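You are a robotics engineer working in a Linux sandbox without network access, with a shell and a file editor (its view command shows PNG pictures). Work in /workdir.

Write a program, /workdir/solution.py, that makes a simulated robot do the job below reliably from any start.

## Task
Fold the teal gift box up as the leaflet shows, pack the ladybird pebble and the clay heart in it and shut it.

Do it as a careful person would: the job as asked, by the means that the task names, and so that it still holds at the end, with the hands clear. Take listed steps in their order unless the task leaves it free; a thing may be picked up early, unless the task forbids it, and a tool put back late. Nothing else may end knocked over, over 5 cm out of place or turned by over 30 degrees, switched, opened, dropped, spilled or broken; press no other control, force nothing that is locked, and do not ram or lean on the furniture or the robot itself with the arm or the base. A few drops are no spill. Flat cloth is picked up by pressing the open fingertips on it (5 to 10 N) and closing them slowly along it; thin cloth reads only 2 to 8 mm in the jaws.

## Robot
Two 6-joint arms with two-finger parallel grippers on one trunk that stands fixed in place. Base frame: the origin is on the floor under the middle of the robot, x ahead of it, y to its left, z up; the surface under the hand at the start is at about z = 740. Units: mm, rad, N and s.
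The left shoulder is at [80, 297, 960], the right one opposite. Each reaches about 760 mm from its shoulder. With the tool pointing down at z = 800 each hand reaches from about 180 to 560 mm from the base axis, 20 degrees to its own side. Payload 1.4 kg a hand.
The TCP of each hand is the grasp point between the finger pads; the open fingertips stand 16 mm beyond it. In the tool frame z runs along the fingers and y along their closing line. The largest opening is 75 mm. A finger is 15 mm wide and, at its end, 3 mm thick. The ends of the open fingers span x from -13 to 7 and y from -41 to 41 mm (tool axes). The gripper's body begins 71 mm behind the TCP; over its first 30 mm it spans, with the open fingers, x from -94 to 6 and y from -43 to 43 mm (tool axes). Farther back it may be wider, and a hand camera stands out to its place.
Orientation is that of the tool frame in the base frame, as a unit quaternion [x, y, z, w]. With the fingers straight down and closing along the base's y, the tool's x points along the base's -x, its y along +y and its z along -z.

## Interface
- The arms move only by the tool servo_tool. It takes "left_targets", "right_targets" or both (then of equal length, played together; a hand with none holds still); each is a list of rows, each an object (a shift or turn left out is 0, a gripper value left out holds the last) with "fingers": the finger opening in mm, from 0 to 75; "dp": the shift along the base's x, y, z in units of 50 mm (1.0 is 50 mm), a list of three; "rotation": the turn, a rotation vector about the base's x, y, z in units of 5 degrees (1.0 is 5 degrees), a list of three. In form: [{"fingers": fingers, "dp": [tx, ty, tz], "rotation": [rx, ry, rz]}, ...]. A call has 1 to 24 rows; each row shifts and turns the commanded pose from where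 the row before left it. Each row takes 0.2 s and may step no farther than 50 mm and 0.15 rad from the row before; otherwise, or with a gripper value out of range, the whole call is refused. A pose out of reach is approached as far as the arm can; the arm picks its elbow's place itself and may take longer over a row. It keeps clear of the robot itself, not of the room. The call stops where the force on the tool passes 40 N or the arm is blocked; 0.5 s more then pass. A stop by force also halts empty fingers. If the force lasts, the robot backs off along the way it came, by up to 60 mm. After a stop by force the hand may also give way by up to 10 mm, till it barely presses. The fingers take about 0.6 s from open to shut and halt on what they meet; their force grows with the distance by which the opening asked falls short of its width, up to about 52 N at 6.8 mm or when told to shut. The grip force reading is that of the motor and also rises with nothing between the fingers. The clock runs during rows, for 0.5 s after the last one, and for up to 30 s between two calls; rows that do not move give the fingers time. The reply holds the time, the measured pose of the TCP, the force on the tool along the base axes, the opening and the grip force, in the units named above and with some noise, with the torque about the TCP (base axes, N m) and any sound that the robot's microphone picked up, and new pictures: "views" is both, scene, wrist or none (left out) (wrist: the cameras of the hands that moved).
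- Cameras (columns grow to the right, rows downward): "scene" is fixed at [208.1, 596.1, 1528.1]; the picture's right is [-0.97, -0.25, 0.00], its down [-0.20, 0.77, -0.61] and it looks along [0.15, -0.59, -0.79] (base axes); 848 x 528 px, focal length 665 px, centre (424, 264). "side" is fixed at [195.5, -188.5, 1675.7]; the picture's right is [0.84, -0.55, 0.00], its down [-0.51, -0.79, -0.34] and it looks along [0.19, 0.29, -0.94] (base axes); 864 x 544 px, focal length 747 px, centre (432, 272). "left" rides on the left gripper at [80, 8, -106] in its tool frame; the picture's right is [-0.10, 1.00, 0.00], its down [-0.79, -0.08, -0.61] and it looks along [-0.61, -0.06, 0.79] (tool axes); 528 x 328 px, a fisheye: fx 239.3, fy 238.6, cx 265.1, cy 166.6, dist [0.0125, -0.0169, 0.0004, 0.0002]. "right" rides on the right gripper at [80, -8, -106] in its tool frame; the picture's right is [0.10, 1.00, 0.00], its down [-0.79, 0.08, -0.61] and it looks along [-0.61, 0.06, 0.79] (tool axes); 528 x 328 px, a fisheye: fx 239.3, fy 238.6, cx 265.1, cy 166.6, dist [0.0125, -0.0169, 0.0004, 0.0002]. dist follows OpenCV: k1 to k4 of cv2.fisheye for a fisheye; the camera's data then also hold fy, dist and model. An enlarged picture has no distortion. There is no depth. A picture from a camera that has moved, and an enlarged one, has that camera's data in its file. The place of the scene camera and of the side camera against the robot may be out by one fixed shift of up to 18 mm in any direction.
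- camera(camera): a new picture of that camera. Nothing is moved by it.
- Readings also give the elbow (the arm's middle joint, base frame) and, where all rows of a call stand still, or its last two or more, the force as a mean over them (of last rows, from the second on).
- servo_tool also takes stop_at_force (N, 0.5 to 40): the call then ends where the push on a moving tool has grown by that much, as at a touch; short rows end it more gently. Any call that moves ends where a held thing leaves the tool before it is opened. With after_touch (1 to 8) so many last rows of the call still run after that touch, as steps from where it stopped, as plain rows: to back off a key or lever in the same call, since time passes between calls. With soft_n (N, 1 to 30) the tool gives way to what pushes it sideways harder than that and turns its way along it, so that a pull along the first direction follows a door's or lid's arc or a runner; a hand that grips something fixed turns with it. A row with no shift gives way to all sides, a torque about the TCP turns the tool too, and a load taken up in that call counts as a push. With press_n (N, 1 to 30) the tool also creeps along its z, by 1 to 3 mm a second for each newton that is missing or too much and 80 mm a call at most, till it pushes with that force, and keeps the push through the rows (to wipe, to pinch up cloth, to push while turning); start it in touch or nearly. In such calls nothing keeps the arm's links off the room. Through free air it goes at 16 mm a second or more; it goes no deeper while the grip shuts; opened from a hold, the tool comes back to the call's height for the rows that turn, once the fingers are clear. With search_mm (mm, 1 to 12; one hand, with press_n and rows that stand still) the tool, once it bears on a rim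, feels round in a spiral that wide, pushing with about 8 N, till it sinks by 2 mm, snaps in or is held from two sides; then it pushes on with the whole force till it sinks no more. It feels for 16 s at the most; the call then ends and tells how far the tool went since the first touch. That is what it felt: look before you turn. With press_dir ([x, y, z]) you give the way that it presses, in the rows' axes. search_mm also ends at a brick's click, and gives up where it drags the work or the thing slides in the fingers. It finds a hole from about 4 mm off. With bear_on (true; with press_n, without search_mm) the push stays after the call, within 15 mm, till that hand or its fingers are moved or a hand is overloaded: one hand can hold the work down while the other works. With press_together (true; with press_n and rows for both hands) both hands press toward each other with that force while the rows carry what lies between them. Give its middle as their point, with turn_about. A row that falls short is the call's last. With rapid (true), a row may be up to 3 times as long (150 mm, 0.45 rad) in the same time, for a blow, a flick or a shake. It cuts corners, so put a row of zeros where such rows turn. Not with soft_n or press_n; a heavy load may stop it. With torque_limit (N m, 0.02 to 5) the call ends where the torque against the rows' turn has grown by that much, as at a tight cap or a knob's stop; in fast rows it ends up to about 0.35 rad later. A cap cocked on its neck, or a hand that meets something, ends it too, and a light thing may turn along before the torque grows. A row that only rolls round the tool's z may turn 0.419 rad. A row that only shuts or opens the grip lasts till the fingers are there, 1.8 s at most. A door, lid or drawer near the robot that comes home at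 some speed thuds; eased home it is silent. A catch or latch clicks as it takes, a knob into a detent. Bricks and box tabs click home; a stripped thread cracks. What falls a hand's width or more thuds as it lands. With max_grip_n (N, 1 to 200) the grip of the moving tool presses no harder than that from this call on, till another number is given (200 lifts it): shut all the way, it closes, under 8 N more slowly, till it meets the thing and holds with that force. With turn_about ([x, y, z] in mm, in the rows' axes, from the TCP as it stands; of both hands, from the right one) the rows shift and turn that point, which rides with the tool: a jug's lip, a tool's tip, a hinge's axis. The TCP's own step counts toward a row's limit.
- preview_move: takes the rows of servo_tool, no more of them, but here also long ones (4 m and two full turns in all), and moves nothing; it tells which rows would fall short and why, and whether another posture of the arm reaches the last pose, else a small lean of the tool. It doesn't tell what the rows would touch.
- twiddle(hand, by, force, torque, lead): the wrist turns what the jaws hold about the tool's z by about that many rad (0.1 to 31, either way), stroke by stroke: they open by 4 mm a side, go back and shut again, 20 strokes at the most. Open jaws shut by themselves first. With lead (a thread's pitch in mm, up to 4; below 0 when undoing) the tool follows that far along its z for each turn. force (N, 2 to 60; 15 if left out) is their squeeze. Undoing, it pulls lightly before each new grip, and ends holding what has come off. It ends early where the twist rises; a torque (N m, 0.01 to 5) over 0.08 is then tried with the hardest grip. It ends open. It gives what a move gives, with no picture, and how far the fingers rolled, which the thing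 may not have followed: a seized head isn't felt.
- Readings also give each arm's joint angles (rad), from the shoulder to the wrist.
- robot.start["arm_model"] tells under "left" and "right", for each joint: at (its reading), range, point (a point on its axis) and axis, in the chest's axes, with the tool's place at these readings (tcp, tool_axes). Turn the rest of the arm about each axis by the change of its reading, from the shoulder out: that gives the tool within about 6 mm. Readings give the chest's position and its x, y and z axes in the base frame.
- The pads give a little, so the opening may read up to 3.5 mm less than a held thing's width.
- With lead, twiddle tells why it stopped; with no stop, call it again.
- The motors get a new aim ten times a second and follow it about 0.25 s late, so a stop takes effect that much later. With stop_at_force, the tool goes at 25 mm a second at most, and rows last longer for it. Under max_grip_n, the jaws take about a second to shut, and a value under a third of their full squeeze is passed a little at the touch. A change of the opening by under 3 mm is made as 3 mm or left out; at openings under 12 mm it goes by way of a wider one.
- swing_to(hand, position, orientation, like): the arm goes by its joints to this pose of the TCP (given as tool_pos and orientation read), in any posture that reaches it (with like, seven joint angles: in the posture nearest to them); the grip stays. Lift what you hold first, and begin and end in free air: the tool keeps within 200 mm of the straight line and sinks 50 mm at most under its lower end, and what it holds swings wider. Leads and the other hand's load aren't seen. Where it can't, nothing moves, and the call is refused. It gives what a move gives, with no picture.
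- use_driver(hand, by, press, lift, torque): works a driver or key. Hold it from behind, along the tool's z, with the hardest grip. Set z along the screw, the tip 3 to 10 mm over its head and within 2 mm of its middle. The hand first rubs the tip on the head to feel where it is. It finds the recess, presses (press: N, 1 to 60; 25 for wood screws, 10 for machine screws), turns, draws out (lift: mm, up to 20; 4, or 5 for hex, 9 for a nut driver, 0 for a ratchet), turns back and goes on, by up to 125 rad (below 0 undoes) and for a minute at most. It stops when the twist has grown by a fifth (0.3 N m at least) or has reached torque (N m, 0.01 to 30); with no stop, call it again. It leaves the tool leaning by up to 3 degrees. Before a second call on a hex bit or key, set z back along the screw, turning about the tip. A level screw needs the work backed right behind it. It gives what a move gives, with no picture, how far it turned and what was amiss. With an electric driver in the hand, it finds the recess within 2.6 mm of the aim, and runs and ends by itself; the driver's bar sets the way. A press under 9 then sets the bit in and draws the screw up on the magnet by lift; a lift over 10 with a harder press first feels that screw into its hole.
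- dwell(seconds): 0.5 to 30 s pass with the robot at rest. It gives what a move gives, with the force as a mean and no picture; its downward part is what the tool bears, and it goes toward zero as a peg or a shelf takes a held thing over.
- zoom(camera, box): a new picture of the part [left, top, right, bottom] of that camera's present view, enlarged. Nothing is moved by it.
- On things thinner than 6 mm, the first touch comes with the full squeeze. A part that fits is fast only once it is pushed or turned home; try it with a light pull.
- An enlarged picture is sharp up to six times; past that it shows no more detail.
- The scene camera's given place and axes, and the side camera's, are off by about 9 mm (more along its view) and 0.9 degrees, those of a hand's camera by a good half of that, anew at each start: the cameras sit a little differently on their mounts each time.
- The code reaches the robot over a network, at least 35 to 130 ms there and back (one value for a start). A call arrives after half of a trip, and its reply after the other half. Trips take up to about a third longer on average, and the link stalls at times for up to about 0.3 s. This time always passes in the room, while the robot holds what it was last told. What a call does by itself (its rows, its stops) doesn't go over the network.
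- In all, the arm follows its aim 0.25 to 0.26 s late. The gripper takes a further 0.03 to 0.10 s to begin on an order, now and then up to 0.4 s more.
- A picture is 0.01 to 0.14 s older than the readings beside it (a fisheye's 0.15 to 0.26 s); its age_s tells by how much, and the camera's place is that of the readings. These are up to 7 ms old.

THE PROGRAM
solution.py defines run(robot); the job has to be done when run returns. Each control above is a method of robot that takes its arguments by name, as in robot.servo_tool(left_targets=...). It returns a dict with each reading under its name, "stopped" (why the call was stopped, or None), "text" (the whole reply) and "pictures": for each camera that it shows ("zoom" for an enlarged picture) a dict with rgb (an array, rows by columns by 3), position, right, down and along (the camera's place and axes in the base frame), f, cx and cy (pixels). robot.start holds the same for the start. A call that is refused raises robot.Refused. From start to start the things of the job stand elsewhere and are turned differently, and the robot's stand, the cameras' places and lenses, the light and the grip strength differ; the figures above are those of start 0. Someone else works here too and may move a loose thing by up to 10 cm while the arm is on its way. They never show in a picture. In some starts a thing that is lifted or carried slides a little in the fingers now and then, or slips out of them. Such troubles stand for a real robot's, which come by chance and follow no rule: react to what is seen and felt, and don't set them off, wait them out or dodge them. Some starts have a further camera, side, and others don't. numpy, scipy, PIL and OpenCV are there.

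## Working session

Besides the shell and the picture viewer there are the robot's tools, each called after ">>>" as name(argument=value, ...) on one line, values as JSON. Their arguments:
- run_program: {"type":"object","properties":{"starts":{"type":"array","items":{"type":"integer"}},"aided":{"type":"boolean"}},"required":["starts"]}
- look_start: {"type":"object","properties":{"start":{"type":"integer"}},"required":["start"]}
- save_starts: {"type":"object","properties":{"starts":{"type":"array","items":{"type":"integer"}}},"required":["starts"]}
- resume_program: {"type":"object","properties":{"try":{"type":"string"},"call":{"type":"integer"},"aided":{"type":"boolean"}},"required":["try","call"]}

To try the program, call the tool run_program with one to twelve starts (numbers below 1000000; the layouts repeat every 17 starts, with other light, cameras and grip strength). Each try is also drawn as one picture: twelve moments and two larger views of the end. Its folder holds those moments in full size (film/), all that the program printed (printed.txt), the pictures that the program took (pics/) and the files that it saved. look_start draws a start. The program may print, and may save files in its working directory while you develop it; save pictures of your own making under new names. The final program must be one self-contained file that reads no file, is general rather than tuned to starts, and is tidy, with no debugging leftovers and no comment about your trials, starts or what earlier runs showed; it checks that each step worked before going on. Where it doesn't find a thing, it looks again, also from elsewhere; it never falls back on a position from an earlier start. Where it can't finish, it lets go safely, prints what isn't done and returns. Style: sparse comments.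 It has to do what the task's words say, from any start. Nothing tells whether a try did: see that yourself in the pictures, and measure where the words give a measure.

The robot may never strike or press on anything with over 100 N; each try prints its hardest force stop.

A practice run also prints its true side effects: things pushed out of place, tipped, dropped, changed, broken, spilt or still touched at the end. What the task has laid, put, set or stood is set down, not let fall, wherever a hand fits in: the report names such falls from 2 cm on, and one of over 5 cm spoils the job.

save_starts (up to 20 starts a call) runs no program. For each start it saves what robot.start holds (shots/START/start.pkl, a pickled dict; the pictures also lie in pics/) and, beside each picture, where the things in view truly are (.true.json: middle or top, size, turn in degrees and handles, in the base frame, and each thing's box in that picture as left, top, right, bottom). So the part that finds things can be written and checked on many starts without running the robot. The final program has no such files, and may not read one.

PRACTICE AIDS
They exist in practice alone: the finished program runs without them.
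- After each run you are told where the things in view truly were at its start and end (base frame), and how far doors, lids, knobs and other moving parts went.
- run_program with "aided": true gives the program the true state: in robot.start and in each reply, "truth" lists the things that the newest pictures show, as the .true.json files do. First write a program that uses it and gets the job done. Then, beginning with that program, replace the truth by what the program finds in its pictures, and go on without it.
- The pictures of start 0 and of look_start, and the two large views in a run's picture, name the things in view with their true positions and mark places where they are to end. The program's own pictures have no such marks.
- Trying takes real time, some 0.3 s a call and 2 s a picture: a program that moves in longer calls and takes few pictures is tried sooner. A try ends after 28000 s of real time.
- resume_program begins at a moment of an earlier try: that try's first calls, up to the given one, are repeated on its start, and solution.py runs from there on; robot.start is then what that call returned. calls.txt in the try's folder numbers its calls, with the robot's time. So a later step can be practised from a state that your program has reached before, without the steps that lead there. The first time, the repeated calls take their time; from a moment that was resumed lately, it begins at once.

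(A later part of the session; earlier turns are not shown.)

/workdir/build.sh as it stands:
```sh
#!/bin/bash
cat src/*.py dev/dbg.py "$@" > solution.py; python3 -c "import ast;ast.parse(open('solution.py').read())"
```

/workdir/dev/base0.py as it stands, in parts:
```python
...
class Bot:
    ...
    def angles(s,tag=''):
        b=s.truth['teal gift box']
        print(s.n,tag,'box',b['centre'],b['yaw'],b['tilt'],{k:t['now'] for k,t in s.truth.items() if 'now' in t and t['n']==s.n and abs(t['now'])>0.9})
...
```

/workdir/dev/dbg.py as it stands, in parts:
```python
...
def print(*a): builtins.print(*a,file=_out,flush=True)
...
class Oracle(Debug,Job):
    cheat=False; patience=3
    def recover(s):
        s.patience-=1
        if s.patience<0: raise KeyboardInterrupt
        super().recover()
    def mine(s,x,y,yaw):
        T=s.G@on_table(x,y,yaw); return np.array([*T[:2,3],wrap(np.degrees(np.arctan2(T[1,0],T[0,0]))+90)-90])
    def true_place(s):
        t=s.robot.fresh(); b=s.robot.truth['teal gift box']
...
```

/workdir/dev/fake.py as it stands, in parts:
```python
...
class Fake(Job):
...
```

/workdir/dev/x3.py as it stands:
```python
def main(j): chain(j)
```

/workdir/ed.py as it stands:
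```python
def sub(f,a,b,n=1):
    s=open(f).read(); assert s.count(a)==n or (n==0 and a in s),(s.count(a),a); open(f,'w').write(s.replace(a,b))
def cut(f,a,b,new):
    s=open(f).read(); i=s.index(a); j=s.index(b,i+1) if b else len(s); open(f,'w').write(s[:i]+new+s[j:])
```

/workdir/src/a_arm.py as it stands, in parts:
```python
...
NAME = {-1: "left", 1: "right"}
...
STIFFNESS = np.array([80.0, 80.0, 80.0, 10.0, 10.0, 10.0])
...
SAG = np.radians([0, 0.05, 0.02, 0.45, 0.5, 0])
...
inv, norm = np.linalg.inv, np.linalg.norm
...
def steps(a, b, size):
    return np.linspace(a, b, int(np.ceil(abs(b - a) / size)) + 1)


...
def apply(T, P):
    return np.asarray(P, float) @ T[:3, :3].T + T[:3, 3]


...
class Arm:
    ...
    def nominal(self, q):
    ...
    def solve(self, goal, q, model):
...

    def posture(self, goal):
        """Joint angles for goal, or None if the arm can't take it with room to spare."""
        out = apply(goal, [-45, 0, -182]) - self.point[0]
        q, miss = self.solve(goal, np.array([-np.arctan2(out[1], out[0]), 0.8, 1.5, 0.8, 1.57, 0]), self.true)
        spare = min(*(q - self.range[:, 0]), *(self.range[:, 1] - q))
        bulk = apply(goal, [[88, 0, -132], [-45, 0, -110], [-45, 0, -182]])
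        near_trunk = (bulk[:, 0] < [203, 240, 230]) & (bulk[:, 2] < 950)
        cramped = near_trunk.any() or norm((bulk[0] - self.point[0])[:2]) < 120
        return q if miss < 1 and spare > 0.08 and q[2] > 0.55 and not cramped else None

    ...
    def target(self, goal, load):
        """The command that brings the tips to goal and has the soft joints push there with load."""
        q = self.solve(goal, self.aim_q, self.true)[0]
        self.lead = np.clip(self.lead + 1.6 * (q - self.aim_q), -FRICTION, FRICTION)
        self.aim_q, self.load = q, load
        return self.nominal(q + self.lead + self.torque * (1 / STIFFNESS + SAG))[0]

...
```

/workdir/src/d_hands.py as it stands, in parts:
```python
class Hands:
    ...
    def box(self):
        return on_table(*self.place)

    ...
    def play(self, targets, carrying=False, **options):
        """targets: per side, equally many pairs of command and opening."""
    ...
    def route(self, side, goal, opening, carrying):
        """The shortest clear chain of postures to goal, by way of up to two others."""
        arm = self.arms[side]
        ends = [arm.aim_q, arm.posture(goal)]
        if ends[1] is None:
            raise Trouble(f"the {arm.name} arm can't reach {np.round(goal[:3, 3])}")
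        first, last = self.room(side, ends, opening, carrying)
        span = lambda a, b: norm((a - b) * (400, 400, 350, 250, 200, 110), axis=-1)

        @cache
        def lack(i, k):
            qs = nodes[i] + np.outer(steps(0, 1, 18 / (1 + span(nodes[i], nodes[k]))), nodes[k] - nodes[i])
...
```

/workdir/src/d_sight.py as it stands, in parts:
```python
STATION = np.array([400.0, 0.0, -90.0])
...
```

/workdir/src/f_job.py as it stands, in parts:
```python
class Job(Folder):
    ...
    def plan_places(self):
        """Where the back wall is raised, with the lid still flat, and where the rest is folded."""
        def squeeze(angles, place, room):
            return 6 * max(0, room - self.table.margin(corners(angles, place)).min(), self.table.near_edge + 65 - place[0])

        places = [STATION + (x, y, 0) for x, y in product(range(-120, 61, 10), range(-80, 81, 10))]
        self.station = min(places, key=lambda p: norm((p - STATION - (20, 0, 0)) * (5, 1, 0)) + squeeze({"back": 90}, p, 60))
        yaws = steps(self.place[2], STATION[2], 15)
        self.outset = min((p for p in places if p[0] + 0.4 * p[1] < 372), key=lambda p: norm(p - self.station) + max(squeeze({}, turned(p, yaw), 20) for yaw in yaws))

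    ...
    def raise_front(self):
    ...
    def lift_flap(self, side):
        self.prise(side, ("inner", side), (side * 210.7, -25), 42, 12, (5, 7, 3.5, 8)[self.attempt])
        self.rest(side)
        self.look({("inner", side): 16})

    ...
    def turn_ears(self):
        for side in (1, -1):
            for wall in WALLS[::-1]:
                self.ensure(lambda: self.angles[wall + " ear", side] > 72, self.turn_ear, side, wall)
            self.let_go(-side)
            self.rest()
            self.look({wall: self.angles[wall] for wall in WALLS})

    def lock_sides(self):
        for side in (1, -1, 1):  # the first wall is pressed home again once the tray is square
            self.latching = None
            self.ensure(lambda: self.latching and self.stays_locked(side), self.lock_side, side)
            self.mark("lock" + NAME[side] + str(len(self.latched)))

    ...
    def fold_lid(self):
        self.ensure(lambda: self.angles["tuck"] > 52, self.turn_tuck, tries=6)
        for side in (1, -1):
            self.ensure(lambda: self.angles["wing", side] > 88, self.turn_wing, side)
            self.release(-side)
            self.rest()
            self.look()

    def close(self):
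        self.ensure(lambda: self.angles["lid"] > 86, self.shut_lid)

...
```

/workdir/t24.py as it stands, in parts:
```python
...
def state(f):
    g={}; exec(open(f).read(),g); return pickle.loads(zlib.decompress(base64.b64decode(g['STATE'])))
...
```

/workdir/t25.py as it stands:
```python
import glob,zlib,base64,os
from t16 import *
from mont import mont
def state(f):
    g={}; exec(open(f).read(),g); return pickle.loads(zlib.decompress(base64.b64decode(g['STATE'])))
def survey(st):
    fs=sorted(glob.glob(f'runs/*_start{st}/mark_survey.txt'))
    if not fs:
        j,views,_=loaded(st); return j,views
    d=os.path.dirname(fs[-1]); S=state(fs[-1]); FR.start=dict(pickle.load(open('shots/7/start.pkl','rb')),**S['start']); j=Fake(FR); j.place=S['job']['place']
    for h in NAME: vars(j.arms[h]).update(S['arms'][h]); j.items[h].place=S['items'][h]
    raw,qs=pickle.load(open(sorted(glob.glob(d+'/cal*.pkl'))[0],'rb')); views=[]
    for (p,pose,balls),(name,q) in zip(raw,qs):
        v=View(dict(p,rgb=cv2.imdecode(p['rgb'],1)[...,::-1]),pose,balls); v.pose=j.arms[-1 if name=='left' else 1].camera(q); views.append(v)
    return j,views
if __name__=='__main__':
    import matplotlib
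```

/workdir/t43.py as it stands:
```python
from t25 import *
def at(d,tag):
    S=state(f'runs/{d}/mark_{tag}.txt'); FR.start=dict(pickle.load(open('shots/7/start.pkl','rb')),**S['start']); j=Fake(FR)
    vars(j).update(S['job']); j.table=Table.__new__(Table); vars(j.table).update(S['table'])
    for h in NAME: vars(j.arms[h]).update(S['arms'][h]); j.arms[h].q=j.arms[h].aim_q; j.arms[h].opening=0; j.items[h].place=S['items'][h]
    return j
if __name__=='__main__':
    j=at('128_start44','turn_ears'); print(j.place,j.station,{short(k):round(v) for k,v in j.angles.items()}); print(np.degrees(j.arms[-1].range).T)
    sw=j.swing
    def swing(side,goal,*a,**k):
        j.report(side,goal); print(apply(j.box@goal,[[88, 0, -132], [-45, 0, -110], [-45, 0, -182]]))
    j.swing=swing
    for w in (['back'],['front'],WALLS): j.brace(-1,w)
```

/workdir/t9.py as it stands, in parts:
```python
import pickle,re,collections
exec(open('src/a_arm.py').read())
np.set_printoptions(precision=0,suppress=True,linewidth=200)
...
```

```bash
cd /workdir && cat > t44.py <<'E'
from t43 import *
seen=set()
for f in sorted(glob.glob('runs/*/mark_survey.txt'))[::-1]:
    st=int(f.split('start')[1].split('/')[0])
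    if st in seen: continue
    seen.add(st); S=state(f); print(st,st%17,S['job']['station'][:2],S['job']['outset'][:2],S['table']['near_edge'],end=' ; ')
E
python3 t44.py
```

```text
53 2 [420.   0.] [340.   0.] 150.0 ; 52 1 [420.   0.] [370.   0.] 305.0 ; 51 0 [420.   0.] [300. -20.] 150.0 ; 50 16 [420.   0.] [370.   0.] 150.0 ; 49 15 [420.   0.] [360.  20.] 185.0 ; 48 14 [420.   0.] [370.   0.] 235.0 ; 47 13 [420.   0.] [370.   0.] 150.0 ; 46 12 [420.   0.] [350.   0.] 195.0 ; 45 11 [420.   0.] [390. -50.] 350.0 ; 44 10 [420. -20.] [350. -40.] 180.0 ; 36 2 [420.   0.] [340.   0.] 150.0 ; 33 16 [420.   0.] [370.   0.] 290.0 ; 28 11 [420.   0.] [390. -50.] 350.0 ; 27 10 [420. -20.] [350. -50.] 180.0 ; 25 8 [420. -30.] [280. -80.] 150.0 ; 24 7 [420.   0.] [350.   0.] 190.0 ; 22 5 [420.   0.] [370.   0.] 290.0 ; 21 4 [420.   0.] [370.   0.] 245.0 ; 20 3 [420.   0.] [370. -10.] 190.0 ; 18 1 [420.   0.] [380. -30.] 310.0 ; 17 0 [420.   0.] [300. -30.] 150.0 ; 32 15 [420.   0.] [350.   0.] 190.0 ; 31 14 [420.   0.] [370.   0.] 225.0 ; 30 13 [420.   0.] [370.   0.] 150.0 ; 29 12 [420.   0.] [350.   0.] 195.0 ; 26 9 [420.   0.] [370.   0.] 150.0 ; 23 6 [420.   0.] [370.   0.] 245.0 ; 19 2 [420.   0.] [340.   0.] 150.0 ; 5 5 [420.   0.] [370.   0.] 290.0 ; 3 3 [420.   0.] [370. -10.] 190.0 ; 16 16 [420.   0.] [370.   0.] 290.0 ; 10 10 [420. -20.] [350. -40.] 185.0 ; 0 0 [420.   0.] [300. -20.] 150.0 ; 8 8 [420. -20.] [280. -20.] 150.0 ; 7 7 [420.   0.] [350.   0.] 185.0 ; 4 4 [420.   0.] [370.   0.] 245.0 ; 11 11 [420.   0.] [400. -80.] 350.0 ; 1 1 [420.   0.] [370.   0.] 305.0 ; 9 9 [400.   0.] [380.   0.] 215.0 ; 2 2 [400.   0.] [320.   0.] 150.0 ; 
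```

```bash
cd /workdir && cat > t45.py <<'E'
from t43 import *
import traceback
G=Fake.play.__globals__; G['print']=lambda *a:None
for place in [(420,0,-90),(420,-50,-85),(420,-50,-95),(420,20,-85),(420,20,-95),(434,-30,-85),(434,-30,-95),(406,-30,-85),(406,-30,-95),(406,0,-85),(406,0,-95),(434,0,-95)]:
    j=at('128_start44','station'); j.place=np.array(place,float); j.station=j.place.copy(); worst={}; bad=[]
    for a in j.arms.values():
        def tg(goal,load,a=a,f=a.target):
            r=f(goal,load); q=a.aim_q+a.lead+a.torque*(1/STIFFNESS+SAG); d=np.degrees(np.minimum(q-a.range[:,0],a.range[:,1]-q))
            fr=sys._getframe(1)
            while fr.f_code.co_name in('move','go','swing','<listcomp>','visit','follow','sw'): fr=fr.f_back
            k=fr.f_code.co_name+a.name[0].upper(); worst[k]=min(worst.get(k,(999,0)),(round(d.min()),int(d.argmin()),round(norm((a.aim-goal)[:3,3])))); return r
        a.target=tg
    def sw(side,goal,*a,f=j.swing,**k):
        try: f(side,goal,*a,**k)
        except Trouble as e:
            bad.append(sys._getframe(1).f_code.co_name+':'+str(e)[4:22]); arm=j.arms[side]; out=apply(j.box@goal,[-45,0,-182])-arm.point[0]
            arm.aim_q=arm.solve(j.box@goal,np.array([-np.arctan2(out[1],out[0]),.8,1.5,.8,1.57,0]),arm.true)[0]
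    j.swing=sw
    try:
        for side in NAME: j.lift_flap(side)
        j.raise_front(); j.turn_ears(); j.angles.update(front=58,back=55); j.lock_sides(); j.fold_lid(); j.close()
    except Exception as e: print('  FAIL',[x.name for x in traceback.extract_tb(e.__traceback__)][1:],e)
    print(place,bad,{k:v for k,v in worst.items() if v[0]<5})
E
time python3 t45.py
```

```text
(420, 0, -90) [] {}
(420, -50, -85) ["brace:left arm can't rea", "brace:left arm can't rea", "brace:left arm can't rea", "fold_wing:right arm can't re"] {'let_goL': (0, 5, 0), 'braceL': (0, 5, 0), 'fold_wingR': (4, 3, 0)}
(420, -50, -95) [] {}
(420, 20, -85) [] {}
(420, 20, -95) [] {}
(434, -30, -85) ["brace:left arm can't rea", "brace:left arm can't rea", "fold_wing:right arm can't re"] {'let_goL': (0, 5, 0), 'braceL': (0, 5, 0)}
(434, -30, -95) [] {}
(406, -30, -85) ["brace:left arm can't rea", "brace:left arm can't rea"] {'let_goL': (0, 5, 0), 'braceL': (0, 5, 0)}
(406, -30, -95) [] {}
(406, 0, -85) [] {'let_goL': (3, 5, 0), 'braceL': (4, 5, 0)}
(406, 0, -95) [] {}
(434, 0, -95) [] {}
real	1m2.396s
user	1m2.441s
sys	0m0.144s
```

```bash
cd /workdir && python3 - <<'E'
from ed import *
sub('src/a_arm.py','''    def posture(self, goal):
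        """Joint angles for goal, or None if the arm can't take it with room to spare."""''','''    def posture(self, goal, barely=False):
        """Joint angles for goal, or None if the arm can't take it with room to spare, or not even barely."""''')
sub('src/a_arm.py','''        return q if miss < 1 and spare > 0.08 and q[2] > 0.55 and not cramped else None''','''        reaches = miss < 12 if barely else miss < 1 and spare > 0.08
        return q if reaches and q[2] > 0.55 and not cramped else None''')
sub('src/a_arm.py','''        return self.nominal(q + self.lead + self.torque * (1 / STIFFNESS + SAG))[0]''','''        return self.nominal(np.clip(q + self.lead + self.torque * (1 / STIFFNESS + SAG), *self.range.T))[0]''')
sub('src/d_hands.py','''arm.posture(goal)]''','''arm.posture(goal, barely=True)]''')
sub('src/f_job.py','''        yaws = steps(self.place[2], STATION[2], 15)
''','''        self.station = self.station + (0, 0, self.station[1] / 9 - 1.5)  # keeps the left wrist off its stop
        yaws = steps(self.place[2], STATION[2], 15)
''')
sub('t45.py',"[(420,0,-90),(420,-50,-85),(420,-50,-95),(420,20,-85),(420,20,-95),(434,-30,-85),(434,-30,-95),(406,-30,-85),(406,-30,-95),(406,0,-85),(406,0,-95),(434,0,-95)]","[(420,-20,-86.8),(420,20,-96.2),(420,-50,-90),(420,-10,-99.5),(420,-50,-99.5),(406,-30,-99.5),(434,-30,-99.5),(406,-30,-90),(420,-50,-85),(445,0,-90),(395,0,-90)]")
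E
python3 t45.py
```

```text
(420, -20, -86.8) [] {'let_goL': (3, 5, 0), 'braceL': (3, 5, 0)}
(420, 20, -96.2) [] {'fold_wingL': (0, 3, 0)}
(420, -50, -90) [] {'let_goL': (2, 5, 0), 'braceL': (3, 5, 0)}
(420, -10, -99.5) ["fold_wing:left arm can't rea"] {}
(420, -50, -99.5) [] {}
(406, -30, -99.5) [] {}
(434, -30, -99.5) ["fold_wing:left arm can't rea"] {'fold_wingL': (-3, 3, 26)}
(406, -30, -90) [] {'let_goL': (4, 5, 0)}
(420, -50, -85) ["fold_wing:right arm can't re"] {'let_goL': (0, 5, 0), 'braceL': (0, 5, 0), 'fold_wingR': (4, 3, 0)}
(445, 0, -90) [] {}
(395, 0, -90) [] {}
```

```bash
cd /workdir && python3 - <<'E'
from ed import *
sub('src/f_job.py','''self.station[1] / 9 - 1.5)  # keeps the left wrist off its stop''','''self.station[1] / 9)  # keeps the wrists off their stops''')
sub('dev/dbg.py','patience=3','patience=6')
E
python3 t27.py 25 44 45 49; ./build.sh dev/x3.py; cp -r src bak/src_131
```

```text
25 [420.  -30.  -93.3] [280. -80. -90.] ladyL0>[510. 220.] clayR0>[ 504. -334.] ladyL32>[431.   4.] clayR32>[429. -54.] {}
44 [420.  -20.  -92.2] [350. -40. -90.] ladyL0>[580. 210.] clayR0>[ 486. -326.] ladyL32>[430.  11.] clayR32>[426. -35.] {'carryl': (16, 1)}
45 [420.   0. -90.] [390. -50. -90.] clayR0>[ 544. -249.] ladyL32>[429.  34.] clayR32>[427. -12.] {}
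49 [420.   0. -90.] [360.  20. -90.] ladyL0>[510. 300.] clayR0>[ 506. -296.] ladyL32>[429.  20.] clayR32>[427. -26.] {}
```

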